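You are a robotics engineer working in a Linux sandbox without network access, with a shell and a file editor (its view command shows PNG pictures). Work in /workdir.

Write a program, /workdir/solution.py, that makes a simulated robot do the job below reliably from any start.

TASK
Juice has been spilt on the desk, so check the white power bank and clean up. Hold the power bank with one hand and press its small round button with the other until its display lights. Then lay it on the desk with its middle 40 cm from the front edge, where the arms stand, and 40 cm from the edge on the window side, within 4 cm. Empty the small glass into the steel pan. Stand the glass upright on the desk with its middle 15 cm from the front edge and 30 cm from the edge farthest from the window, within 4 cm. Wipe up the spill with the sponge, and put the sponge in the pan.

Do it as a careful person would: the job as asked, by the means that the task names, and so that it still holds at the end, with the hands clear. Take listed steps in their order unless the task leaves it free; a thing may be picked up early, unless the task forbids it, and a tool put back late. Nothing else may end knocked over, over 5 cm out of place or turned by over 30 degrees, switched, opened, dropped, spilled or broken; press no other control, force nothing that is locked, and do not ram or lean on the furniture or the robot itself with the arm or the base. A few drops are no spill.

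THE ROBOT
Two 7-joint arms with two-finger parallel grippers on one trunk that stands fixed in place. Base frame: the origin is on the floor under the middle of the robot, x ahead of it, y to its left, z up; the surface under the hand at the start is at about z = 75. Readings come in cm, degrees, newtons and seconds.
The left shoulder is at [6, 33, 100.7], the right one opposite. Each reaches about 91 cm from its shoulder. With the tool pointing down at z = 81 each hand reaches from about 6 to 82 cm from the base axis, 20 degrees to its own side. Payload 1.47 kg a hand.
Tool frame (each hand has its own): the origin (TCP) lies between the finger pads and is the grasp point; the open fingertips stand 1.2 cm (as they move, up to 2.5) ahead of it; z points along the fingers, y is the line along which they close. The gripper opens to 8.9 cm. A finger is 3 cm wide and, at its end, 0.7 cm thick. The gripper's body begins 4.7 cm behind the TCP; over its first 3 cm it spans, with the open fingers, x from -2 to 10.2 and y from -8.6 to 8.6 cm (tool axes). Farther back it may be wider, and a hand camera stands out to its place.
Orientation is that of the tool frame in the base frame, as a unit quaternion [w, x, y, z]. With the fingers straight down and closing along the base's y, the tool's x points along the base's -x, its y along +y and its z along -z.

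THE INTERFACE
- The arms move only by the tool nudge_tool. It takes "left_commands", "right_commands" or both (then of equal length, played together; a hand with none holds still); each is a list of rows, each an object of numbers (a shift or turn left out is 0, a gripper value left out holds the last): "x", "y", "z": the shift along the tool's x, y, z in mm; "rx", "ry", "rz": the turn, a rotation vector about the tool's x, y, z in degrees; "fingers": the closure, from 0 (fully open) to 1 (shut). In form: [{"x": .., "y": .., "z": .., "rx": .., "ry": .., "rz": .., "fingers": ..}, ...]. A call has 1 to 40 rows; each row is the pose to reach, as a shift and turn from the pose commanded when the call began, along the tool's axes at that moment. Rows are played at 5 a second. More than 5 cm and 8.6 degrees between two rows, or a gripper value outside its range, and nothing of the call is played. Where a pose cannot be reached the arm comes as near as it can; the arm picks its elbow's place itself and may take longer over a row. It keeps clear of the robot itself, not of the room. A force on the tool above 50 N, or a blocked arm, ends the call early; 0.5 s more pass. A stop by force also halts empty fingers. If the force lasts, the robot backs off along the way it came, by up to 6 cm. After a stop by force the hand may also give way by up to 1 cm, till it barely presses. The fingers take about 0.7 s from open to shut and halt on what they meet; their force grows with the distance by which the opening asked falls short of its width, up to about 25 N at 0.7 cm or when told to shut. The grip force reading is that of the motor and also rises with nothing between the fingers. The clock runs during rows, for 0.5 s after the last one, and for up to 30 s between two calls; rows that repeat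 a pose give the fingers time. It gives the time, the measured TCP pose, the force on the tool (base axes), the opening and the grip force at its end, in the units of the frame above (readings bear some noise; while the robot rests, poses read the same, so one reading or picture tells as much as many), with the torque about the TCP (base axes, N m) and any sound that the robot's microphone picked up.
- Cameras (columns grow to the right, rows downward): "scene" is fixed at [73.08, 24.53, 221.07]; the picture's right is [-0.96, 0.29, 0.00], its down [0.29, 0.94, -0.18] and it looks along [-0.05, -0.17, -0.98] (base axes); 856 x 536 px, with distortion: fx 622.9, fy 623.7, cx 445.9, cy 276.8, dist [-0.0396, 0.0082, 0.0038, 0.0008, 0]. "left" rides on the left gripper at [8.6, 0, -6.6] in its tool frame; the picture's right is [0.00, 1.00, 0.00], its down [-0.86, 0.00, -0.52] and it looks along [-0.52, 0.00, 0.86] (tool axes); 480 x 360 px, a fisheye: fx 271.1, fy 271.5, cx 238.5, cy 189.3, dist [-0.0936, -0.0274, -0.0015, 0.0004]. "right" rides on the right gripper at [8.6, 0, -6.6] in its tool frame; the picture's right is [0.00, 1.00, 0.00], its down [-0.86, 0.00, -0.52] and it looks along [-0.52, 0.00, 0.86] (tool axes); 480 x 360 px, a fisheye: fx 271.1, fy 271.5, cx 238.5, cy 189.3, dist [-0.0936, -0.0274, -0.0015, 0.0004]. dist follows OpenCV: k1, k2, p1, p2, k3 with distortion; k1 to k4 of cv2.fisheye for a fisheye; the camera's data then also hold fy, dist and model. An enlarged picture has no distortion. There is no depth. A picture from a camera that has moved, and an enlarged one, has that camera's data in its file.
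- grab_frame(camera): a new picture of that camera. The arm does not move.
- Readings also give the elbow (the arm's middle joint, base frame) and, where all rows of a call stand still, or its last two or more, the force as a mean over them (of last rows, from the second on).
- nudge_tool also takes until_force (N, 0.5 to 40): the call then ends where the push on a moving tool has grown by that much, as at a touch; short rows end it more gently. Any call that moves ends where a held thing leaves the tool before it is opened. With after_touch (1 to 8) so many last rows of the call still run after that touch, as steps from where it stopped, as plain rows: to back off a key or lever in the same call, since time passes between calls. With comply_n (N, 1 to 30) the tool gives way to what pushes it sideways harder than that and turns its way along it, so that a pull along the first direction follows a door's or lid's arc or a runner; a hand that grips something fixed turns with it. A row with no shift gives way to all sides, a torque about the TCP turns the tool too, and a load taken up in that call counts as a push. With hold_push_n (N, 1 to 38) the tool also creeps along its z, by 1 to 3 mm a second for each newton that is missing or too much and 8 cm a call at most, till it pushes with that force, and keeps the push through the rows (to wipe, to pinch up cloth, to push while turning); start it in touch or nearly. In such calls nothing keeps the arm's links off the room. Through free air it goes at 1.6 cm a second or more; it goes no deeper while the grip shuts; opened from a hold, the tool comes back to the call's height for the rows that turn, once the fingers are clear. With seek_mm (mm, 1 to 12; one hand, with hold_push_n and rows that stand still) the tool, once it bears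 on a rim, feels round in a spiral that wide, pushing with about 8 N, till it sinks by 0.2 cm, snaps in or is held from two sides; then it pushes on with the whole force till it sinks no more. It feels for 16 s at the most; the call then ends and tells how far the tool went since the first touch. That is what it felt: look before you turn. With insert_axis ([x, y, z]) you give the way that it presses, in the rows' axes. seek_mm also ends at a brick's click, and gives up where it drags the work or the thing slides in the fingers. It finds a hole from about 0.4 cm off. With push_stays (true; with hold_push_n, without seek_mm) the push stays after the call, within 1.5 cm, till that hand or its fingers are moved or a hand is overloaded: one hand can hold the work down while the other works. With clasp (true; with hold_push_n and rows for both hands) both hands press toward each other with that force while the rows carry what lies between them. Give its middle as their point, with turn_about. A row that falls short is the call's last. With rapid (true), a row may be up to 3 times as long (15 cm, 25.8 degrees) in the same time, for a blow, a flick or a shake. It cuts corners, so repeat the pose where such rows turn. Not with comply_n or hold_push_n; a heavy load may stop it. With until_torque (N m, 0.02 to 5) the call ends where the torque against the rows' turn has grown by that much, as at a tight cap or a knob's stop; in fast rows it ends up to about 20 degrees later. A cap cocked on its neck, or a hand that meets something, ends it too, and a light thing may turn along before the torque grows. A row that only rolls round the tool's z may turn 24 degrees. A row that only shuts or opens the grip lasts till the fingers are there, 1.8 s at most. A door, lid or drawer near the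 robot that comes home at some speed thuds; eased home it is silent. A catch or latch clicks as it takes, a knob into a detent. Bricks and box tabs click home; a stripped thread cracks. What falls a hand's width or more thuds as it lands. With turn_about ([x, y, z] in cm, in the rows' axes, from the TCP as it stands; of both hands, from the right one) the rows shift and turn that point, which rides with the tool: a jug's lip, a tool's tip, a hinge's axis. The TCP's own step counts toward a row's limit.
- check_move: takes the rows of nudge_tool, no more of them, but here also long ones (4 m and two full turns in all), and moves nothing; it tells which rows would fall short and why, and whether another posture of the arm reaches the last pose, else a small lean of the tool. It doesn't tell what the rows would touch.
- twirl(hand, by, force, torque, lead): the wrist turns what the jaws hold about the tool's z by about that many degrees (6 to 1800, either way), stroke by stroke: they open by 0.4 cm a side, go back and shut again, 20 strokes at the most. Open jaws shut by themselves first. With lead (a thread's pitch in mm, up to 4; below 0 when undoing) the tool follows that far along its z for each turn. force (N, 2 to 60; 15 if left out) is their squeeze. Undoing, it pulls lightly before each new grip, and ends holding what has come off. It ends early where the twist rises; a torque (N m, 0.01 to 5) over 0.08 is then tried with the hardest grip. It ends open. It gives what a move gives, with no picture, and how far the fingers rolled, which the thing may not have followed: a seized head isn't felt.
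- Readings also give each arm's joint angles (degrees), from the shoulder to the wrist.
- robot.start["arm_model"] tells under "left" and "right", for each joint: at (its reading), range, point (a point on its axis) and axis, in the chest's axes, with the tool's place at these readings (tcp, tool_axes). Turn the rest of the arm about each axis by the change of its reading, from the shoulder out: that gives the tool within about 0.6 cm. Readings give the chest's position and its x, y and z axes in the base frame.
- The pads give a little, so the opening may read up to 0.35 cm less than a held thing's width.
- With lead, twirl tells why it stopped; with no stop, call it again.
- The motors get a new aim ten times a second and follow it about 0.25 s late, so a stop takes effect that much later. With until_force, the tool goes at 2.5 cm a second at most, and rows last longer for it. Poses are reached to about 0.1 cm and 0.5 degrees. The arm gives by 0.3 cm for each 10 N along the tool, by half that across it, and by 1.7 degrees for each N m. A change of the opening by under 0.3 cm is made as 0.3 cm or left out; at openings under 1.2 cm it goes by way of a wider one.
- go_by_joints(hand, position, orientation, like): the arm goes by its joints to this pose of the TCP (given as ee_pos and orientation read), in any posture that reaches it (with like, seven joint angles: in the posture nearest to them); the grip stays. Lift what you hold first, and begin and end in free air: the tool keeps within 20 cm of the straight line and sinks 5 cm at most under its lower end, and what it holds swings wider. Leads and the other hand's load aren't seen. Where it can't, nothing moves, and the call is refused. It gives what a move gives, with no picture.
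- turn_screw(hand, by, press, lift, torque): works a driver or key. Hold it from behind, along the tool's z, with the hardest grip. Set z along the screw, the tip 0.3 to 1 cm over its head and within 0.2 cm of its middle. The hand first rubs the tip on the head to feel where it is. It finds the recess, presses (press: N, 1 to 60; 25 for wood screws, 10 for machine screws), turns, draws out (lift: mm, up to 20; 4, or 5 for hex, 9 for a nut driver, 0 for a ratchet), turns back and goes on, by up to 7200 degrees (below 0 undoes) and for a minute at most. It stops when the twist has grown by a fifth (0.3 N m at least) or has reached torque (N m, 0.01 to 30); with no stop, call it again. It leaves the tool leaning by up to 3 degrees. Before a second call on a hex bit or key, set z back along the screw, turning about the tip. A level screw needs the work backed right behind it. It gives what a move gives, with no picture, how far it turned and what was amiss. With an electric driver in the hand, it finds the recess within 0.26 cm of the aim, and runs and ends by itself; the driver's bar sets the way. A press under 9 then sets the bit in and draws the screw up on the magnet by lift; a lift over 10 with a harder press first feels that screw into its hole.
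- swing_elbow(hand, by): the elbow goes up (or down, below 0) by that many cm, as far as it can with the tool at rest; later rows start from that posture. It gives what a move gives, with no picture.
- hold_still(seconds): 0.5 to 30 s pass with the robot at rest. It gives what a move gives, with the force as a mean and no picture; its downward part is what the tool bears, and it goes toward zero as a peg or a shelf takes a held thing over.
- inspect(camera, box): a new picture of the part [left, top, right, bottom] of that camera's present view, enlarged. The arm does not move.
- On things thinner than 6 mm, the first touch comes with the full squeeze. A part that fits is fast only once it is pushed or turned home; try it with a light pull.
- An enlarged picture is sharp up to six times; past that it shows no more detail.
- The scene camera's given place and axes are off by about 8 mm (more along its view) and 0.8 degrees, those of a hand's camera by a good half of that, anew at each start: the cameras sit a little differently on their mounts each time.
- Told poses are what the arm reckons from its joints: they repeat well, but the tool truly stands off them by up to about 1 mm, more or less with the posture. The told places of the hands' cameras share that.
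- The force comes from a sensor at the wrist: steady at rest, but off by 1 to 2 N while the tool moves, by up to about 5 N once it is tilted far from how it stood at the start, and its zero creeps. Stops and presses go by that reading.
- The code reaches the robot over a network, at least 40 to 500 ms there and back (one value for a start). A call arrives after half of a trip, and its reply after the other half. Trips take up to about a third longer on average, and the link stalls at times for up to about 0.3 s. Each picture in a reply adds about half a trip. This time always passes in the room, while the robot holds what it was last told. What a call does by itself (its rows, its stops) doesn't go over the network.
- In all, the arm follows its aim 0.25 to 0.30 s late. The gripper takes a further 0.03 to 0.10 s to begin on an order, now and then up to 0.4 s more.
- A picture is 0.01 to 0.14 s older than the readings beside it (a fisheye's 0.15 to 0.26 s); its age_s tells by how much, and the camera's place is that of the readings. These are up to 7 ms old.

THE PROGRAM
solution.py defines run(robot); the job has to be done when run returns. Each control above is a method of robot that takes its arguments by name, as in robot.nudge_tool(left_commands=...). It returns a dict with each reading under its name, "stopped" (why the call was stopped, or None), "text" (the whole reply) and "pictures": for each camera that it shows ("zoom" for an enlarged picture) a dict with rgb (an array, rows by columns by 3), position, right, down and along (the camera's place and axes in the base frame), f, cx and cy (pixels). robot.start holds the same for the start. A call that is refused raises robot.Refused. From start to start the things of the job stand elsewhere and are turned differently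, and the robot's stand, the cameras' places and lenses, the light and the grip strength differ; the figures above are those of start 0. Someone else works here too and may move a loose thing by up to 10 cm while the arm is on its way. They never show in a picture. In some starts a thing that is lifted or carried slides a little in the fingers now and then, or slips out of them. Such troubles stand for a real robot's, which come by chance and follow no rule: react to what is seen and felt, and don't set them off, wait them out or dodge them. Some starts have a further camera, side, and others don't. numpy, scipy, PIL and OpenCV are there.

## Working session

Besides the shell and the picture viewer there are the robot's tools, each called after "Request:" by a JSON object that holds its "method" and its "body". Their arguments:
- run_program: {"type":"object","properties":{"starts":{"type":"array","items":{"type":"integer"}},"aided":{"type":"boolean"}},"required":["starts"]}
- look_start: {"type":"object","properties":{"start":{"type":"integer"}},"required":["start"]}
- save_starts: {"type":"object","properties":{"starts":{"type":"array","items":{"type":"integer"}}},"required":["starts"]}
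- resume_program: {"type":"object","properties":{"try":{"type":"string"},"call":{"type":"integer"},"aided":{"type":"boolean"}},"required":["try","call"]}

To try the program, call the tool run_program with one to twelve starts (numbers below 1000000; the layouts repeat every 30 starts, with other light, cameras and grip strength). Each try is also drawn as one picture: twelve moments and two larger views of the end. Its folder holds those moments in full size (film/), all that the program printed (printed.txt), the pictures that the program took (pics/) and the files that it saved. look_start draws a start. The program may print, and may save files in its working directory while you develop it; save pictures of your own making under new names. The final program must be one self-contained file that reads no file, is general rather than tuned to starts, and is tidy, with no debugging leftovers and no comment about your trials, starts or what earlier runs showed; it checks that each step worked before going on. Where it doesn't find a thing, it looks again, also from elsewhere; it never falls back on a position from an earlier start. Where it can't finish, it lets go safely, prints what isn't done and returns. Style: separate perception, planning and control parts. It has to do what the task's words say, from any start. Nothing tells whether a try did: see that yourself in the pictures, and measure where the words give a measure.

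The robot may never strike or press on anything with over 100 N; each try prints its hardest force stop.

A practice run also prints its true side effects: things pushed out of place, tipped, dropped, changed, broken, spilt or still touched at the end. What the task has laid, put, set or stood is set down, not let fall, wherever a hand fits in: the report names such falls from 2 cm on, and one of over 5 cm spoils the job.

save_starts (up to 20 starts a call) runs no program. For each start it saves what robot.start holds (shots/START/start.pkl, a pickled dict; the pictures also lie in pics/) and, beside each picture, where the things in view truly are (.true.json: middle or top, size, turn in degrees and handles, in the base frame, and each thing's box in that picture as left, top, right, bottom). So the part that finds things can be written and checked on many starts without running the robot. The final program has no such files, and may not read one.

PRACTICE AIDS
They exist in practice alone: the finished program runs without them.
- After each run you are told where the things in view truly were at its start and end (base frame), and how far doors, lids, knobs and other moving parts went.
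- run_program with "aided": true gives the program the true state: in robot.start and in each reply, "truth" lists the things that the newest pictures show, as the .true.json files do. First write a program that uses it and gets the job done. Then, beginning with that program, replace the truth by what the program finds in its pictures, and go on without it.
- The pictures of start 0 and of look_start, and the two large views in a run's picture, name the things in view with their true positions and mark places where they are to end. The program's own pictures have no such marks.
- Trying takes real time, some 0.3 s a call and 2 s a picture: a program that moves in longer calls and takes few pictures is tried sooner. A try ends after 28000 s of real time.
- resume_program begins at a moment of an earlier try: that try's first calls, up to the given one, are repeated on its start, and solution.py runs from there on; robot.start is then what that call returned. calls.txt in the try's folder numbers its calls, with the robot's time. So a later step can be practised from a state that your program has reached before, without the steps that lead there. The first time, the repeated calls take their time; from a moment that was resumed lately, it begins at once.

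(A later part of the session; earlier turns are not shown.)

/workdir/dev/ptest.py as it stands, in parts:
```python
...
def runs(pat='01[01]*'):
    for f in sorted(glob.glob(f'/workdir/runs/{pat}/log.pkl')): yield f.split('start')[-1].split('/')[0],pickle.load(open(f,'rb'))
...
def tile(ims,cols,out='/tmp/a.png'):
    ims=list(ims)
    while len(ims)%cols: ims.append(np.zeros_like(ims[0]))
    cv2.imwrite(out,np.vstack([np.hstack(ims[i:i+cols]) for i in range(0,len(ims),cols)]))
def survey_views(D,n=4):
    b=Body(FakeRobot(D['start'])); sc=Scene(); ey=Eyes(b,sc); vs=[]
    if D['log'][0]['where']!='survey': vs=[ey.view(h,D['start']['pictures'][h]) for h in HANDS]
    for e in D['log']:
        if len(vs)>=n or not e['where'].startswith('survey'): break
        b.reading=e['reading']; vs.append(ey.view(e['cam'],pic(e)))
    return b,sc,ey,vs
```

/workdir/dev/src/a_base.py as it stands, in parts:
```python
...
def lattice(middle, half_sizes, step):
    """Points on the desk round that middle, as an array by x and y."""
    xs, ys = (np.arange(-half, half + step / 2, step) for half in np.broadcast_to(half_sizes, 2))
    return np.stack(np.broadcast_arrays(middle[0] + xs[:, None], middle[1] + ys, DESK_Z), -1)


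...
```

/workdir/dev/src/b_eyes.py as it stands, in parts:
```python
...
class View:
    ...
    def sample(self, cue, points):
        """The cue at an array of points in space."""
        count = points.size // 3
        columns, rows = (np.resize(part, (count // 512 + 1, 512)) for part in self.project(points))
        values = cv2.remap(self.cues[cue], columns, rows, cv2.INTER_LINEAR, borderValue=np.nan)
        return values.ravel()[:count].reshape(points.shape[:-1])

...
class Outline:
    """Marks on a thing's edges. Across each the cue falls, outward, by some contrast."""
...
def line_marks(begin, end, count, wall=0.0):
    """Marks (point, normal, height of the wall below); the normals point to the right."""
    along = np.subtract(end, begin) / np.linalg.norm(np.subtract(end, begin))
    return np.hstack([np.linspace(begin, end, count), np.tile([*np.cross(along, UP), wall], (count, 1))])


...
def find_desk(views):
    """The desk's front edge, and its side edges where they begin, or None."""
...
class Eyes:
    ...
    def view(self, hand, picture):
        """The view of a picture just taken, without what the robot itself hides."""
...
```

```bash
cd /workdir/dev; cat > /tmp/t_edge.py <<'E'
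exec(open('/workdir/dev/ptest.py').read())
def find_edge(views, length, poses):
    edge = Outline("warm", 0.12, [line_marks([0.0, -length / 2, 0.0], [0.0, length / 2, 0.0], 40)])
    def best_contrasts(poses, reach):
        return np.fmax.reduce([edge.contrasts(view, poses, reach) for view in views])
    rough = sum(np.nan_to_num(np.tanh(best_contrasts(poses, reach) / edge.contrast)).mean(1) for reach in (1.2, 3.5, 8.0))
    guess = poses[rough.argmax()]
    near = poses[np.abs((poses[:, :3, 3] - guess[:3, 3]) @ guess[:3, 0]) < 2.0]
    scores = sum(edge.scores(view, near, reach, 4.0) for view in views for reach in (0.5, 1.2))
    best = near[scores.argmax()]
    contrasts = best_contrasts(best[None], 1.2)[0]
    far=np.abs((poses[:, :3, 3] - guess[:3, 3]) @ guess[:3, 0]) > 4.0
    DBG.append((round(float(rough.max()),2),round(float(rough[far].max()),2),round(float(np.isfinite(contrasts).mean()),2),round(float((contrasts>edge.contrast).mean()),2)))
    fitting = contrasts > edge.contrast
    return best if fitting.mean() > 0.4 and fitting.sum() > 0.75 * np.isfinite(contrasts).sum() else None
for s,D in runs('01[0123]*'):
    top=[t for t in D['start']['truth'] if t['name']=='repair desk'][0]['top']
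    b,sc,ey,vs=survey_views(D,4); DBG=[]
    t=time.time(); d=find_desk(vs)
    print(s,len(vs),d and np.array([d.front-top[0]+43.2,d.window-top[1]+60,d.far-top[1]-60,d.yaw]),DBG,'%.1f'%(time.time()-t),flush=True)
E
python3 /tmp/t_edge.py
```

```text
0 4 [ 0.5  -0.5  -0.25  0.  ] [(2.83, 2.37, 1.0, 0.95), (2.75, 2.49, 1.0, 1.0), (3.0, 2.31, 1.0, 1.0)] 0.3
1 4 None [(2.74, 2.51, 1.0, 0.95), (2.82, 2.72, 1.0, 0.65), (3.0, 2.33, 1.0, 1.0)] 0.3
12 4 [ 0.5  0.5 -0.5  0. ] [(3.0, 2.78, 1.0, 1.0), (2.54, 2.41, 1.0, 0.97), (3.0, 2.6, 1.0, 1.0)] 0.3
13 4 [ 0.5   0.    0.25 -0.5 ] [(2.86, 2.44, 1.0, 1.0), (2.74, 2.58, 1.0, 1.0), (3.0, 2.4, 1.0, 1.0)] 0.3
16 4 [0.25 0.25 0.25 0.  ] [(3.0, 2.74, 1.0, 1.0), (2.74, 2.56, 1.0, 1.0), (3.0, 2.38, 1.0, 1.0)] 0.3
17 4 None [(2.95, 2.55, 1.0, 1.0), (2.76, 2.74, 1.0, 0.53), (3.0, 2.71, 1.0, 1.0)] 0.3
2 4 [ 0.5   0.25 -0.25  0.  ] [(2.84, 2.49, 1.0, 1.0), (2.78, 2.75, 1.0, 1.0), (3.0, 2.02, 1.0, 1.0)] 0.3
21 4 [ 0.5   0.    0.25 -0.5 ] [(3.0, 2.78, 1.0, 1.0), (2.77, 2.7, 1.0, 1.0), (3.0, 2.43, 1.0, 1.0)] 0.3
23 4 [ 0.25  0.25  0.25 -0.5 ] [(3.0, 2.77, 1.0, 1.0), (2.8, 2.46, 1.0, 1.0), (3.0, 2.49, 1.0, 1.0)] 0.3
27 4 [ 0.25 -0.5  -0.25  0.  ] [(2.9, 2.55, 1.0, 1.0), (2.81, 2.46, 1.0, 1.0), (3.0, 2.83, 1.0, 1.0)] 0.3
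28 4 None [(2.8, 2.74, 1.0, 0.95), (2.51, 2.46, 1.0, 0.07), (3.0, 2.64, 1.0, 1.0)] 0.3
3 4 [ 0.5  -0.75  0.25 -0.5 ] [(2.94, 2.76, 1.0, 0.95), (2.9, 2.76, 1.0, 1.0), (3.0, 2.37, 1.0, 1.0)] 0.3
4 4 [ 0.5  -0.   -0.25  0.  ] [(2.78, 2.71, 1.0, 1.0), (2.74, 2.53, 1.0, 1.0), (3.0, 2.27, 1.0, 1.0)] 0.3
5 4 [ 0.5  -0.5  -0.25  0.  ] [(3.0, 2.52, 1.0, 1.0), (2.79, 2.77, 1.0, 1.0), (3.0, 2.39, 1.0, 1.0)] 0.3
6 4 [ 0.5   0.75  0.25 -0.5 ] [(3.0, 2.66, 1.0, 1.0), (2.75, 2.52, 1.0, 1.0), (3.0, 2.4, 1.0, 1.0)] 0.3
7 4 [ 0.5 18.   0.5 -0.5] [(3.0, 2.76, 1.0, 1.0), (2.89, 2.83, 1.0, 0.85), (3.0, 2.46, 1.0, 1.0)] 0.3
10 4 [ 0.25  0.75  0.25 -0.5 ] [(3.0, 2.52, 1.0, 1.0), (2.85, 2.76, 1.0, 1.0), (3.0, 2.24, 1.0, 1.0)] 0.3
11 4 [ 0.5  -0.25  0.25 -0.5 ] [(2.82, 2.44, 1.0, 1.0), (2.8, 2.66, 1.0, 1.0), (3.0, 2.6, 1.0, 1.0)] 0.3
14 4 None [(2.82, 2.5, 1.0, 0.97), (2.88, 2.77, 1.0, 0.75), (3.0, 2.26, 1.0, 1.0)] 0.3
15 4 None [(2.7, 2.63, 1.0, 0.72)] 0.3
18 4 None [(2.96, 2.59, 1.0, 1.0), (2.76, 2.62, 1.0, 0.65), (3.0, 2.46, 1.0, 1.0)] 0.3
19 4 None [(3.0, 2.77, 1.0, 1.0), (2.74, 2.74, 1.0, 0.45), (3.0, 2.22, 1.0, 1.0)] 0.3
20 4 [ 0.5  0.  -0.   0. ] [(2.71, 2.53, 1.0, 1.0), (2.71, 2.6, 1.0, 1.0), (3.0, 2.16, 1.0, 1.0)] 0.3
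22 4 None [(2.88, 2.38, 1.0, 0.88), (2.67, 2.6, 1.0, 0.53), (2.98, 2.43, 1.0, 0.93)] 0.3
24 4 None [(2.92, 2.33, 1.0, 1.0), (2.82, 2.8, 1.0, 0.68), (3.0, 2.3, 1.0, 1.0)] 0.3
25 4 [ 0.5  -0.25 -0.25  0.  ] [(2.82, 2.6, 1.0, 0.95), (2.74, 2.47, 1.0, 1.0), (3.0, 2.32, 1.0, 1.0)] 0.3
8 4 None [(2.81, 2.44, 1.0, 1.0), (2.78, 2.78, 1.0, 0.6), (3.0, 2.53, 1.0, 1.0)] 0.3
9 4 [ 0.75 -0.25 -0.5   0.  ] [(3.0, 2.79, 1.0, 1.0), (2.79, 2.44, 1.0, 1.0), (3.0, 2.47, 1.0, 1.0)] 0.3
```

```bash
cd /workdir/dev; cat > /tmp/t_edge.py <<'E'
exec(open('/workdir/dev/ptest.py').read())
def find_edge(views, length, poses):
    edge = Outline("warm", 0.12, [line_marks([0.0, -length / 2, 0.0], [0.0, length / 2, 0.0], 40)])
    contrasts = np.array([np.minimum(*(edge.contrasts(view, poses, reach) for reach in (1.2, 3.5))) for view in views])
    fits = np.tanh(contrasts / edge.contrast)
    rough = (np.nansum(fits, 0) / np.maximum(1, np.isfinite(fits).sum(0))).mean(1)
    guess = poses[rough.argmax()]
    near = np.abs((poses[:, :3, 3] - guess[:3, 3]) @ guess[:3, 0]) < 2.0
    scores = sum(edge.scores(view, poses[near], reach, 4.0) for view in views for reach in (0.5, 1.2))
    best = poses[near][scores.argmax()]
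    far=np.abs((poses[:, :3, 3] - guess[:3, 3]) @ guess[:3, 0]) > 4.0
    DBG.append((round(float(rough.max()),2),round(float(rough[far].max()),2),round(float(np.isfinite(fits[:,rough.argmax()]).any(0).mean()),2)))
    return best if rough.max()>0.5 else None
for s,D in runs('01[0123]*'):
    top=[t for t in D['start']['truth'] if t['name']=='repair desk'][0]['top']
    b,sc,ey,vs=survey_views(D,4); DBG=[]
    t=time.time(); d=find_desk(vs)
    print(s,len(vs),d and np.array([d.front-top[0]+43.2,d.window-top[1]+60,d.far-top[1]-60,d.yaw]),DBG,'%.1f'%(time.time()-t),flush=True)
E
python3 /tmp/t_edge.py
```

```text
0 4 [ 0.5  -0.5  -0.25  0.  ] [(0.82, 0.57, 1.0), (0.9, 0.21, 1.0), (1.0, 0.11, 1.0)] 0.2
1 4 [ 0.5  -0.5  -0.75  0.  ] [(0.8, 0.45, 1.0), (0.87, 0.44, 1.0), (1.0, 0.11, 1.0)] 0.2
12 4 [ 0.5  0.5 -0.5  0. ] [(1.0, 0.55, 1.0), (0.84, 0.21, 1.0), (1.0, 0.16, 1.0)] 0.2
13 4 [ 0.5   0.    0.25 -0.5 ] [(0.78, 0.54, 1.0), (0.91, 0.26, 1.0), (1.0, 0.07, 1.0)] 0.2
16 4 [0.25 0.25 0.25 0.  ] [(1.0, 0.56, 1.0), (0.93, 0.28, 1.0), (1.0, 0.19, 1.0)] 0.2
17 4 [ 0.5   0.   -0.25 -0.5 ] [(0.96, 0.54, 1.0), (0.91, 0.45, 1.0), (1.0, 0.07, 1.0)] 0.2
2 4 [ 0.5   0.25 -0.25  0.  ] [(0.88, 0.57, 1.0), (0.9, 0.41, 1.0), (1.0, 0.2, 1.0)] 0.2
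21 4 [ 0.5   0.    0.25 -0.5 ] [(1.0, 0.52, 1.0), (0.91, 0.41, 1.0), (0.99, 0.15, 1.0)] 0.2
23 4 [ 0.25  0.25  0.25 -0.5 ] [(1.0, 0.61, 1.0), (0.92, 0.18, 1.0), (1.0, 0.22, 1.0)] 0.2
27 4 [ 0.25 -0.   -0.25  0.  ] [(1.0, 0.64, 1.0), (0.95, 0.18, 1.0), (0.99, 0.27, 1.0)] 0.2
28 4 [ 0.5  -0.25 -0.5   0.  ] [(0.78, 0.55, 1.0), (0.91, 0.23, 1.0), (0.98, 0.34, 1.0)] 0.2
3 4 [ 0.5  -0.75  0.25 -0.5 ] [(0.92, 0.59, 1.0), (0.94, 0.53, 1.0), (1.0, 0.21, 1.0)] 0.2
4 4 [ 0.5  -0.   -0.25  0.  ] [(0.79, 0.46, 1.0), (0.88, 0.28, 1.0), (1.0, 0.11, 1.0)] 0.2
5 4 [ 0.5  -0.5  -0.25  0.  ] [(1.0, 0.52, 1.0), (0.95, 0.48, 1.0), (1.0, 0.11, 1.0)] 0.2
6 4 [ 0.5   0.75  0.25 -0.5 ] [(1.0, 0.48, 1.0), (0.92, 0.33, 1.0), (1.0, 0.12, 1.0)] 0.2
7 4 [ 0.5   0.25  0.5  -0.5 ] [(1.0, 0.51, 1.0), (0.96, 0.68, 1.0), (1.0, 0.15, 1.0)] 0.2
10 4 [ 0.25  0.75  0.25 -0.5 ] [(1.0, 0.39, 1.0), (0.87, 0.44, 1.0), (1.0, 0.07, 1.0)] 0.2
11 4 [ 0.5  -0.25  0.25 -0.5 ] [(0.98, 0.66, 1.0), (0.97, 0.39, 1.0), (1.0, 0.04, 1.0)] 0.2
14 4 [ 0.5  -0.75 -0.25  0.  ] [(0.84, 0.55, 1.0), (0.87, 0.79, 1.0), (1.0, 0.07, 1.0)] 0.2
15 4 [ 0.75  0.5   0.   -0.5 ] [(0.59, 0.51, 1.0), (0.91, 0.42, 1.0), (1.0, 0.06, 1.0)] 0.2
18 4 [ 0.5   0.   -0.25  0.  ] [(1.0, 0.48, 1.0), (0.89, 0.68, 1.0), (1.0, 0.06, 1.0)] 0.2
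19 4 [ 0.75 -0.   -0.25  0.  ] [(1.0, 0.48, 1.0), (0.89, 0.54, 1.0), (1.0, 0.24, 1.0)] 0.2
20 4 [ 0.5  0.  -0.   0. ] [(0.83, 0.42, 1.0), (0.95, 0.33, 1.0), (1.0, 0.08, 1.0)] 0.2
22 4 [ 0.5   0.75  0.25 -0.5 ] [(0.6, 0.56, 1.0), (0.9, 0.3, 1.0), (1.0, 0.07, 1.0)] 0.2
24 4 [ 0.75 -0.25 -0.    0.  ] [(1.0, 0.55, 1.0), (0.92, 0.73, 1.0), (1.0, 0.11, 1.0)] 0.2
25 4 [ 0.5  -0.25 -0.25  0.  ] [(0.84, 0.61, 1.0), (0.92, 0.18, 1.0), (1.0, 0.1, 1.0)] 0.2
8 4 [ 0.75  0.75  0.25 -0.5 ] [(0.88, 0.46, 1.0), (0.89, 0.49, 1.0), (0.98, 0.08, 1.0)] 0.2
9 4 [ 0.75 -0.25 -0.5   0.  ] [(1.0, 0.55, 1.0), (0.96, 0.26, 1.0), (1.0, 0.16, 1.0)] 0.2
```

```bash
cd /workdir/dev; cat > /tmp/t_rect.py <<'E'
exec(open('/workdir/dev/ptest.py').read())
ims=[]
for s,D in runs('013*'):
    if s not in ('15','22','14'): continue
    b,sc,ey,vs=survey_views(D,4)
    cells=lattice([50,0],[45,85],0.4)[::-1,::-1]
    row=[]
    for v in vs:
        for i,c in enumerate('rgb'): v.cues[c]=np.where(np.isnan(v.cues['pale']),np.nan,v.lens['rgb'][:,:,i]).astype(np.float32)
        rgb=np.nan_to_num(np.stack([v.sample(c,cells) for c in 'bgr'],-1))
        ims.append((255*(rgb/255)**.7).astype(np.uint8))
    for v in vs:
        w=np.nan_to_num(v.sample('warm',cells),nan=-1)
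        ims.append(cv2.applyColorMap((np.clip((w+.2)/1.4,0,1)*255).astype(np.uint8),cv2.COLORMAP_JET))
tile(ims,4)
E
python3 /tmp/t_rect.py
```

```text
(no output)
```

View /tmp/a.png

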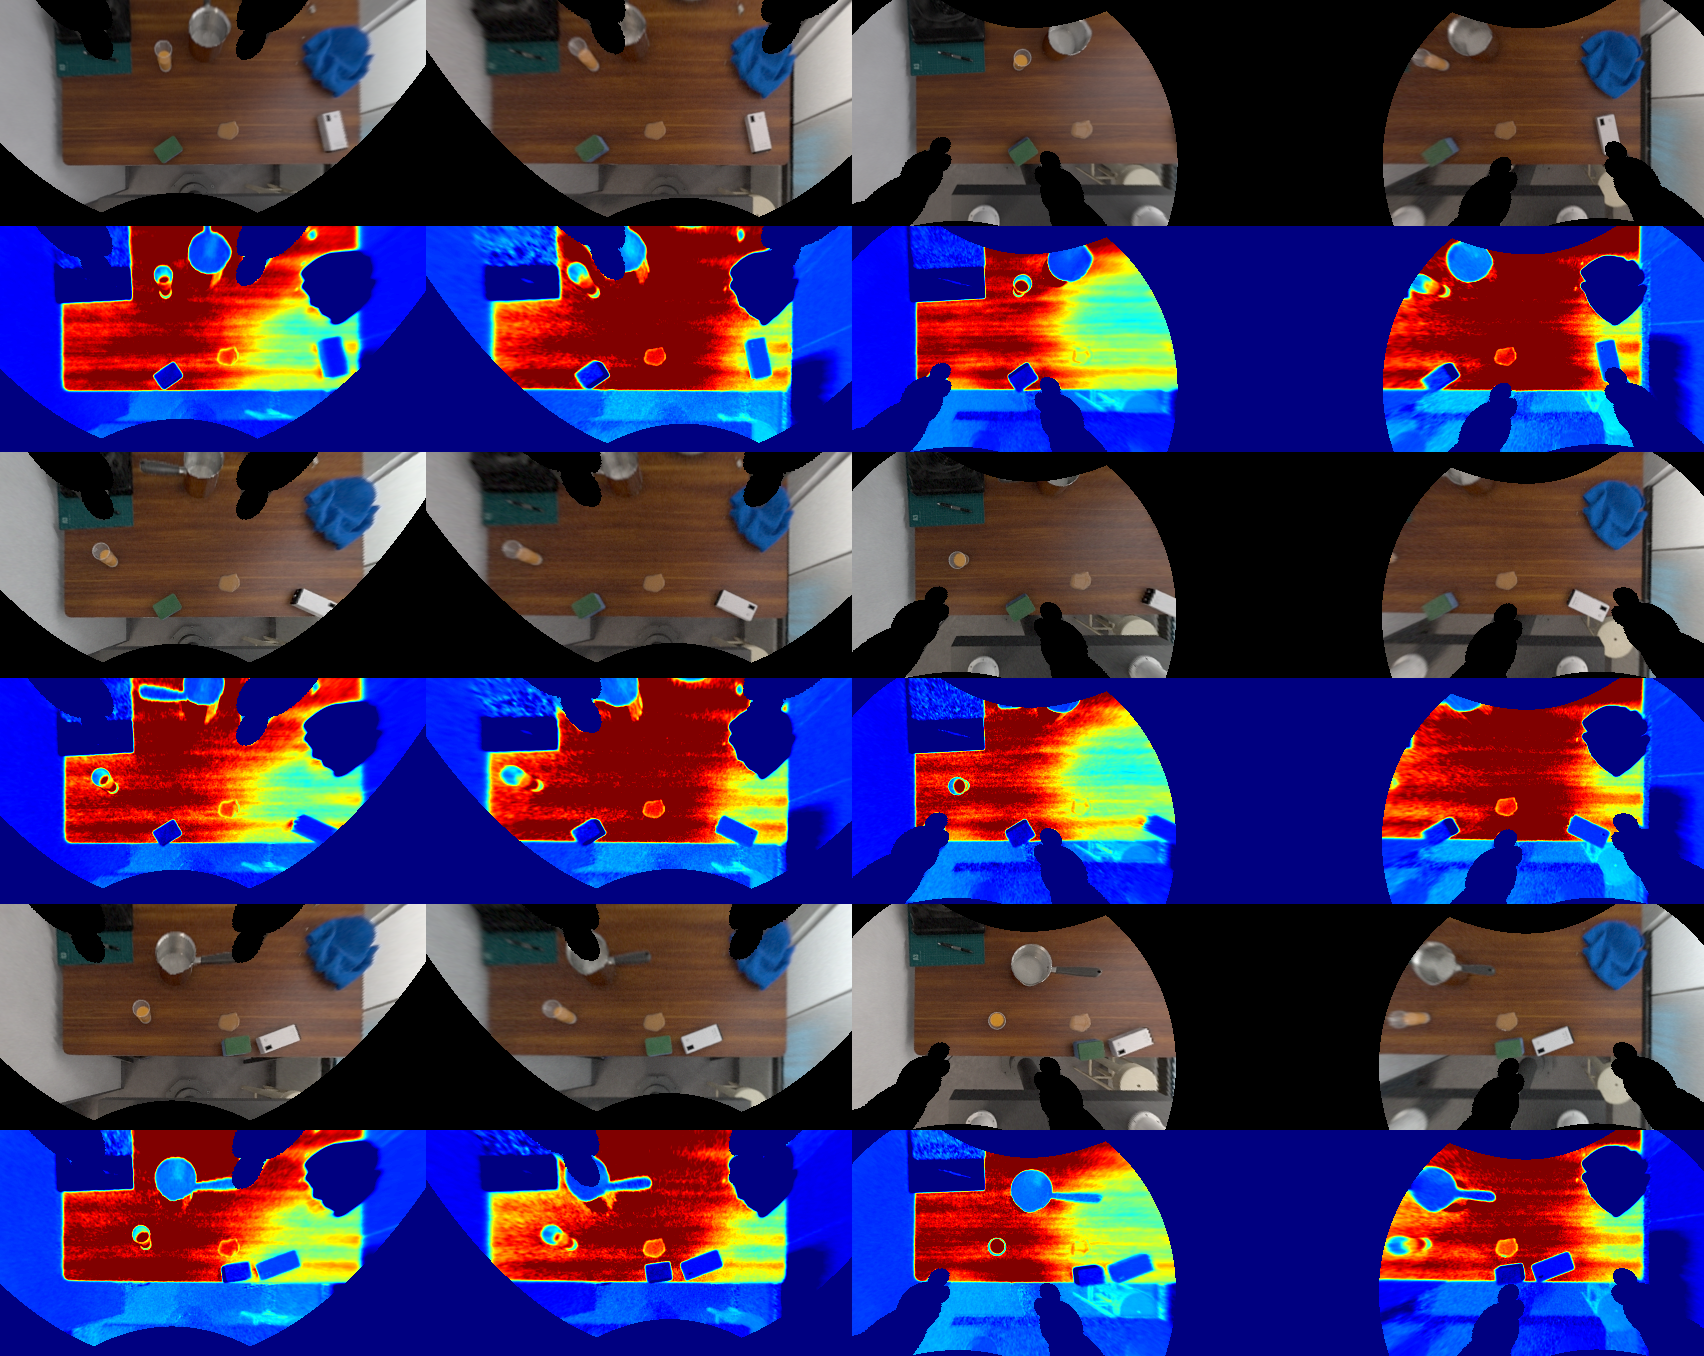

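```bash
cd /workdir/dev; cat > /tmp/t_edge.py <<'E'
exec(open('/workdir/dev/ptest.py').read())
WOOD=0.35
def find_edge(views, length, poses):
    edge = Outline("warm", 0.12, [line_marks([0.0, -length / 2, 0.0], [0.0, length / 2, 0.0], 40)])
    def wood_share(outward):
        points = np.vstack([edge.points[::2] + distance * edge.normals[::2] for distance in outward])
        points = points @ poses[:, :3, :3].transpose(0, 2, 1) + poses[:, None, :3, 3]
        warm = np.hstack([view.sample("warm", points) for view in views])
        return (warm > WOOD).sum(1) / (np.isfinite(warm).sum(1) + 20)
    rough = wood_share([-1,-3,-5,-7]) - 3 * wood_share([1,3,5,7])
    guess = poses[rough.argmax()]
    near = np.abs((poses[:, :3, 3] - guess[:3, 3]) @ guess[:3, 0]) < 2.5
    scores = sum(edge.scores(view, poses[near], reach, 4.0) for view in views for reach in (0.5, 1.2))
    best = poses[near][scores.argmax()]
    contrasts = np.vstack([edge.contrasts(view, best[None], 1.2) for view in views])
    far=np.abs((poses[:, :3, 3] - guess[:3, 3]) @ guess[:3, 0]) > 4.0
    DBG.append((round(float(rough.max()),2),round(float(rough[far].max()),2),round(float((best[:3,3]-guess[:3,3])@guess[:3,0]),1),round(float((contrasts>.12).any(0).mean()),2)))
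    return best
for s,D in runs('01[0123]*'):
    top=[t for t in D['start']['truth'] if t['name']=='repair desk'][0]['top']
    b,sc,ey,vs=survey_views(D,4); DBG=[]
    t=time.time(); d=find_desk(vs)
    print(s,len(vs),d and np.array([d.front-top[0]+43.2,d.window-top[1]+60,d.far-top[1]-60,d.yaw]),DBG,'%.1f'%(time.time()-t),flush=True)
E
python3 /tmp/t_edge.py
```

```text
0 4 [ 0.5  -0.5  -0.25  0.  ] [(0.82, 0.44, -0.5, 0.95), (0.77, 0.37, -0.5, 1.0), (0.91, 0.46, 0.5, 1.0)] 0.2
1 4 [ 0.5  -0.5  -0.75  0.  ] [(0.81, 0.43, 0.0, 0.95), (0.74, 0.35, 0.5, 1.0), (0.9, 0.46, 0.2, 1.0)] 0.2
12 4 [ 0.5  0.5 -0.5  0. ] [(0.94, 0.52, 0.0, 1.0), (0.73, 0.34, -0.2, 0.97), (0.93, 0.5, 0.0, 1.0)] 0.2
13 4 [ 0.5   0.    0.25 -0.5 ] [(0.82, 0.45, 0.0, 1.0), (0.76, 0.39, 0.5, 1.0), (0.82, 0.42, 0.3, 1.0)] 0.2
16 4 [0.25 0.25 0.25 0.  ] [(0.93, 0.47, -0.5, 1.0), (0.81, 0.42, 0.5, 1.0), (0.88, 0.46, -0.5, 1.0)] 0.2
17 4 [ 0.5   0.   -0.25 -0.5 ] [(0.86, 0.46, -0.5, 1.0), (0.73, 0.35, -0.3, 1.0), (0.83, 0.39, -0.8, 1.0)] 0.2
2 4 [ 0.5   0.25 -0.25  0.  ] [(0.87, 0.47, -0.2, 1.0), (0.77, 0.38, 0.0, 1.0), (0.87, 0.46, -0.8, 1.0)] 0.2
21 4 [ 0.5   0.    0.25 -0.5 ] [(0.93, 0.47, -0.3, 1.0), (0.81, 0.43, 0.5, 1.0), (0.83, 0.43, -0.3, 1.0)] 0.2
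23 4 [ 0.25  0.25  0.25 -0.5 ] [(0.94, 0.46, -0.5, 1.0), (0.74, 0.37, 0.2, 1.0), (0.92, 0.45, -0.3, 1.0)] 0.2
27 4 [ 0.25 -0.   -0.25  0.  ] [(0.89, 0.44, -0.5, 1.0), (0.81, 0.4, 0.0, 1.0), (0.83, 0.37, 0.0, 1.0)] 0.2
28 4 [ 0.5  -0.25 -0.5   0.  ] [(0.83, 0.45, 0.0, 0.97), (0.72, 0.35, 0.5, 1.0), (0.84, 0.42, -0.2, 1.0)] 0.2
3 4 [ 0.5  -0.75  0.25 -0.5 ] [(0.88, 0.47, -0.2, 0.95), (0.82, 0.36, 0.0, 1.0), (0.92, 0.4, -0.5, 1.0)] 0.2
4 4 [ 0.5  -0.   -0.25  0.  ] [(0.81, 0.46, -0.2, 1.0), (0.76, 0.33, 0.0, 1.0), (0.9, 0.45, 0.0, 1.0)] 0.2
5 4 [ 0.5  -0.5  -0.25  0.  ] [(0.94, 0.48, -0.2, 1.0), (0.83, 0.43, 0.2, 1.0), (0.92, 0.46, 0.0, 1.0)] 0.2
6 4 [ 0.5   0.75  0.25 -0.5 ] [(0.93, 0.46, -0.5, 1.0), (0.8, 0.41, -0.3, 1.0), (0.92, 0.46, -1.0, 1.0)] 0.2
7 4 [ 0.5   0.25  0.5  -0.5 ] [(0.92, 0.46, -0.3, 1.0), (0.85, 0.44, 0.2, 1.0), (0.92, 0.47, 0.0, 1.0)] 0.2
10 4 [ 0.25  0.75  0.25 -0.5 ] [(0.93, 0.47, -0.2, 1.0), (0.67, 0.27, -0.5, 1.0), (0.91, 0.47, 0.3, 1.0)] 0.2
11 4 [ 0.5  -0.25  0.25 -0.5 ] [(0.85, 0.45, -0.5, 1.0), (0.75, 0.39, 0.7, 1.0), (0.92, 0.47, 0.3, 1.0)] 0.2
14 4 [ 0.5  -0.75 -0.25  0.  ] [(0.84, 0.46, 0.0, 0.97), (0.76, 0.37, 0.2, 1.0), (0.91, 0.42, 0.0, 1.0)] 0.2
15 4 [ 0.75  0.5   0.   -0.5 ] [(0.74, 0.4, 0.0, 0.93), (0.78, 0.41, -0.2, 1.0), (0.9, 0.46, -0.5, 1.0)] 0.2
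18 4 [ 0.5   0.   -0.25  0.  ] [(0.91, 0.49, -0.5, 1.0), (0.74, 0.38, 0.0, 1.0), (0.9, 0.46, 0.2, 1.0)] 0.2
19 4 [ 0.75 -0.   -0.25  0.  ] [(0.94, 0.49, -0.2, 1.0), (0.75, 0.34, -0.2, 1.0), (0.86, 0.43, 0.5, 1.0)] 0.2
20 4 [ 0.5  0.  -0.   0. ] [(0.85, 0.46, -0.2, 1.0), (0.78, 0.41, 0.5, 1.0), (0.92, 0.46, 0.0, 1.0)] 0.2
22 4 [ 0.5   0.75  0.25 -0.5 ] [(0.68, 0.39, 0.0, 0.88), (0.73, 0.33, -0.5, 1.0), (0.92, 0.47, 0.3, 1.0)] 0.2
24 4 [ 0.75 -0.25 -0.    0.  ] [(0.9, 0.47, -0.5, 1.0), (0.79, 0.33, 0.0, 1.0), (0.92, 0.47, 0.2, 1.0)] 0.2
25 4 [ 0.5  -0.25 -0.25  0.  ] [(0.84, 0.43, -0.5, 0.95), (0.77, 0.4, 0.5, 1.0), (0.86, 0.41, -0.5, 1.0)] 0.2
8 4 [ 0.75  0.75  0.25 -0.5 ] [(0.82, 0.43, -0.7, 1.0), (0.75, 0.36, -0.3, 1.0), (0.83, 0.42, 0.3, 1.0)] 0.2
9 4 [ 0.75 -0.25 -0.5   0.  ] [(0.94, 0.47, -0.5, 1.0), (0.78, 0.35, 0.0, 1.0), (0.92, 0.47, 0.2, 1.0)] 0.2
```

```bash
cd /workdir/dev; cat > /tmp/t_cast.py <<'E'
exec(open('/workdir/dev/ptest.py').read())
for s,D in runs('01[0123]*'):
    top=[t for t in D['start']['truth'] if t['name']=='repair desk'][0]['top']
    b,sc,ey,vs=survey_views(D,4)
    floor=lattice([top[0]-43.2-5,top[1]],[3,50],1.0); wall=lattice([top[0]-25,top[1]+65],[12,3],1.0); win=lattice([top[0]-25,top[1]-65],[12,3],1.0)
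    wood=lattice([top[0]-25,top[1]-45],[12,10],1.0)
    f=lambda c,p:np.array([np.nanpercentile(v.sample('warm',c),p) for v in vs])
    print(s,'floor90',f(floor,90),'wall50',f(wall,50),'win90',f(win,90),'wood50',f(wood,50))
E
python3 /tmp/t_cast.py
```

```text
0 floor90 [0.12 0.15 0.15 0.22] wall50 [-0.04 -0.   -0.04   nan] win90 [-0.01  0.02   nan  0.01] wood50 [0.49 0.72 0.51 0.78]
1 floor90 [0.09 0.16 0.13 0.21] wall50 [-0.06 -0.01 -0.06   nan] win90 [-0.03  0.02   nan  0.01] wood50 [0.35 0.57 0.34 0.57]
12 floor90 [0.11 0.13 0.17 0.18] wall50 [-0.05 -0.04 -0.05   nan] win90 [  nan  0.     nan -0.01] wood50 [0.41 0.54  nan 0.54]
13 floor90 [0.15 0.1  0.19 0.16] wall50 [-0.01 -0.05 -0.01   nan] win90 [ 0.03 -0.04   nan -0.05] wood50 [0.51 0.61 0.55 0.69]
16 floor90 [0.15 0.19 0.26 0.26] wall50 [0.01 0.04 0.01  nan] win90 [0.04 0.05  nan 0.12] wood50 [0.5  0.66 0.57 0.86]
17 floor90 [0.1  0.21 0.14 0.27] wall50 [-0.05  0.04 -0.05   nan] win90 [-0.04  0.07   nan  0.04] wood50 [0.45 0.68 0.5  0.72]
2 floor90 [0.1  0.09 0.21 0.17] wall50 [-0.03 -0.03 -0.03   nan] win90 [-0.   -0.04   nan -0.04] wood50 [0.41 0.51 0.4  0.56]
21 floor90 [0.12 0.14 0.22 0.21] wall50 [-0.02  0.02 -0.02   nan] win90 [0.03 0.    nan 0.  ] wood50 [0.47 0.65 0.5  0.67]
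23 floor90 [0.11 0.06 0.23 0.14] wall50 [-0.04 -0.08 -0.04   nan] win90 [-0.01 -0.05   nan -0.05] wood50 [0.44 0.56 0.51 0.64]
27 floor90 [0.17 0.13 0.31 0.21] wall50 [0.05 0.01 0.05  nan] win90 [0.06 0.03  nan 0.01] wood50 [0.55 0.67 0.59 0.69]
28 floor90 [0.15 0.07 0.22 0.15] wall50 [ 0.   -0.06  0.     nan] win90 [  nan -0.05   nan -0.06] wood50 [0.44 0.51 0.56 0.67]
3 floor90 [0.14 0.18 0.26 0.25] wall50 [0.01 0.05 0.01  nan] win90 [0.05 0.1   nan 0.12] wood50 [0.48 0.72 0.42 0.69]
4 floor90 [0.15 0.12 0.26 0.2 ] wall50 [ 0.01 -0.02  0.01   nan] win90 [ 0.03 -0.01   nan  0.01] wood50 [0.49 0.58 0.56 0.72]
5 floor90 [0.12 0.24 0.25 0.28] wall50 [-0.02  0.1  -0.02   nan] win90 [0.05 0.1   nan 0.11] wood50 [0.43 0.66 0.39 0.68]
6 floor90 [0.15 0.2  0.27 0.24] wall50 [0.02 0.05 0.02  nan] win90 [0.04 0.06  nan 0.07] wood50 [0.5  0.7  0.66 0.76]
7 floor90 [0.15 0.12 0.27 0.18] wall50 [-0.01 -0.04 -0.01   nan] win90 [ 0.04 -0.     nan  0.04] wood50 [0.42 0.53 0.43 0.6 ]
10 floor90 [0.1  0.14 0.22 0.21] wall50 [-0.05  0.   -0.05   nan] win90 [-0.02  0.01   nan  0.05] wood50 [0.41 0.57 0.33 0.64]
11 floor90 [-0.01  0.1   0.11  0.17] wall50 [-0.15 -0.05 -0.15   nan] win90 [-0.1  -0.03   nan  0.  ] wood50 [0.35 0.6  0.32 0.68]
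14 floor90 [0.14 0.22 0.25 0.28] wall50 [-0.02  0.05 -0.02   nan] win90 [0.   0.07  nan 0.11] wood50 [0.43 0.63 0.54 0.71]
15 floor90 [0.14 0.2  0.24 0.25] wall50 [-0.02  0.03 -0.02   nan] win90 [0.02 0.05  nan 0.08] wood50 [0.46 0.63 0.46 0.74]
18 floor90 [0.23 0.19 0.22 0.17] wall50 [0.04  nan 0.04  nan] win90 [ 0.07 -0.05   nan -0.05] wood50 [0.52 0.56 0.61 0.55]
19 floor90 [0.11 0.17 0.21 0.22] wall50 [-0.04  0.01 -0.04   nan] win90 [-0.01  0.01   nan  0.07] wood50 [0.42 0.59 0.37 0.68]
20 floor90 [0.09 0.1  0.23 0.17] wall50 [-0.05 -0.04 -0.05   nan] win90 [ 0.05 -0.02   nan -0.02] wood50 [0.44 0.55 0.51 0.64]
22 floor90 [0.18 0.1  0.31 0.16] wall50 [ 0.05 -0.03  0.05   nan] win90 [ 0.05 -0.03   nan -0.01] wood50 [0.56 0.6  0.56 0.73]
24 floor90 [0.09 0.14 0.22 0.18] wall50 [-0.04 -0.   -0.04   nan] win90 [-0.02  0.     nan  0.04] wood50 [0.41 0.59 0.1  0.7 ]
25 floor90 [0.16 0.06 0.28 0.12] wall50 [ 0.   -0.09  0.     nan] win90 [ 0.05 -0.05   nan -0.05] wood50 [0.52 0.52 0.55 0.66]
8 floor90 [0.08 0.12 0.2  0.19] wall50 [-0.04 -0.02 -0.05   nan] win90 [-0.04 -0.02   nan  0.05] wood50 [0.35 0.52 0.3  0.64]
9 floor90 [0.13 0.09 0.25 0.15] wall50 [-0.01 -0.05 -0.01   nan] win90 [ 0.02 -0.05   nan -0.02] wood50 [0.5  0.58 0.5  0.7 ]
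```

```bash
cd /workdir/runs; for d in 012_* 013_*; do echo "== $d"; grep "press_button" $d/trace.txt | grep -v PIC | awk '{print $1,$3,$4,$7,$8,$9,$10,$11,$12,$13}' | sed -n '1,3p'; done 2>/dev/null | head -80; cat 013_start15/printed.txt; ls 013_start15
```

```text
== 012_start5
28 nudge l [55.19, -5.77, 84.75] F [0.2, -0.6, 0.1]
29 nudge l [55.2, -5.86, 82.9] F [-0.5, -0.7, 1.5]
30 hold_ r [51.26, -11.96, 81.54] F [0.5, 0.7, -5.1]
== 012_start6
30 nudge l [47.2, -5.04, 85.54] F [0.8, -0.2, 0.1]
31 nudge l [47.3, -5.1, 83.88] F [0.1, 0.4, 1.7]
32 hold_ r [46.03, -11.97, 81.6] F [0.3, -0.4, -5.5]
== 012_start7
29 nudge l [47.37, -4.89, 85.66] F [-0.1, -0.3, -0.8]
30 nudge l [47.37, -4.87, 84.1] F [0.1, 0.3, 1.0]
31 hold_ r [46.06, -12.49, 81.52] F [0.1, 0.1, -5.0]
== 013_start10
29 nudge l [47.31, -4.53, 85.79] F [0.3, -0.2, 0.3]
30 nudge l [47.38, -4.61, 84.03] F [-0.1, 0.4, 1.5]
31 hold_ r [45.99, -11.96, 81.64] F [0.1, 0.8, -6.4]
== 013_start11
30 nudge l [47.49, -5.22, 85.61] F [0.4, -0.3, -0.3]
31 nudge l [47.55, -5.25, 84.02] F [0.0, 0.5, 0.9]
32 hold_ r [46.0, -12.0, 81.66] F [0.6, -0.9, -4.6]
== 013_start14
29 nudge l [47.39, -5.16, 85.55] F [-0.1, 0.4, 0.4]
30 nudge l [47.45, -5.36, 83.79] F [-0.8, 0.3, 1.6]
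31 hold_ r [45.94, -12.09, 81.48] F [1.2, 0.2, -4.9]
== 013_start15
33 nudge l [48.79, -5.53, 85.58] F [0.0, -0.4, 0.2]
34 nudge l [48.88, -5.54, 84.04] F [-0.1, 0.4, 1.6]
35 hold_ r [45.34, -11.86, 81.58] F [0.5, -0.5, -5.4]
== 013_start18
== 013_start19
29 nudge l [47.4, -5.12, 85.84] F [0.0, 0.1, 0.2]
30 nudge l [47.42, -5.13, 83.97] F [-0.4, 0.4, 1.6]
31 hold_ r [45.93, -12.01, 81.53] F [0.0, 0.0, -4.7]
== 013_start20
37 nudge l [53.35, -5.05, 85.7] F [-0.3, -0.6, 0.5]
38 nudge l [53.42, -5.09, 83.81] F [-0.3, -0.1, 1.8]
39 hold_ r [51.99, -12.54, 81.59] F [0.2, 0.1, -5.5]
== 013_start22
43 nudge l [53.31, -4.95, 85.67] F [0.5, 0.1, 0.0]
44 nudge l [53.25, -4.89, 84.07] F [0.0, 0.1, 1.5]
45 hold_ r [52.05, -12.06, 81.61] F [-0.8, -1.1, -4.1]
== 013_start24
== 013_start25
29 nudge l [47.35, -4.73, 85.78] F [-0.3, -0.2, 0.0]
30 nudge l [47.42, -4.74, 84.08] F [-0.6, 0.5, 1.1]
31 hold_ r [46.09, -11.96, 81.63] F [0.4, -1.8, -2.9]
== 013_start8
29 nudge l [47.26, -4.93, 85.74] F [0.5, -0.2, 0.0]
30 nudge l [47.37, -5.02, 83.95] F [0.0, -0.3, 1.3]
31 hold_ r [45.94, -12.0, 81.54] F [0.3, 0.0, -5.0]
== 013_start9
45 nudge l [47.05, -4.78, 85.54] F [-0.1, 0.3, 0.3]
46 nudge l [47.18, -4.76, 83.97] F [-0.7, 0.8, 1.4]
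47 hold_ r [45.91, -11.91, 81.57] F [0.6, -0.7, -5.4]
The job is done.
sim time 313.6 calls 143 pics 27
calls.txt
film
film.png
log.pkl
pics
printed.txt
solution.py
trace.txt
```

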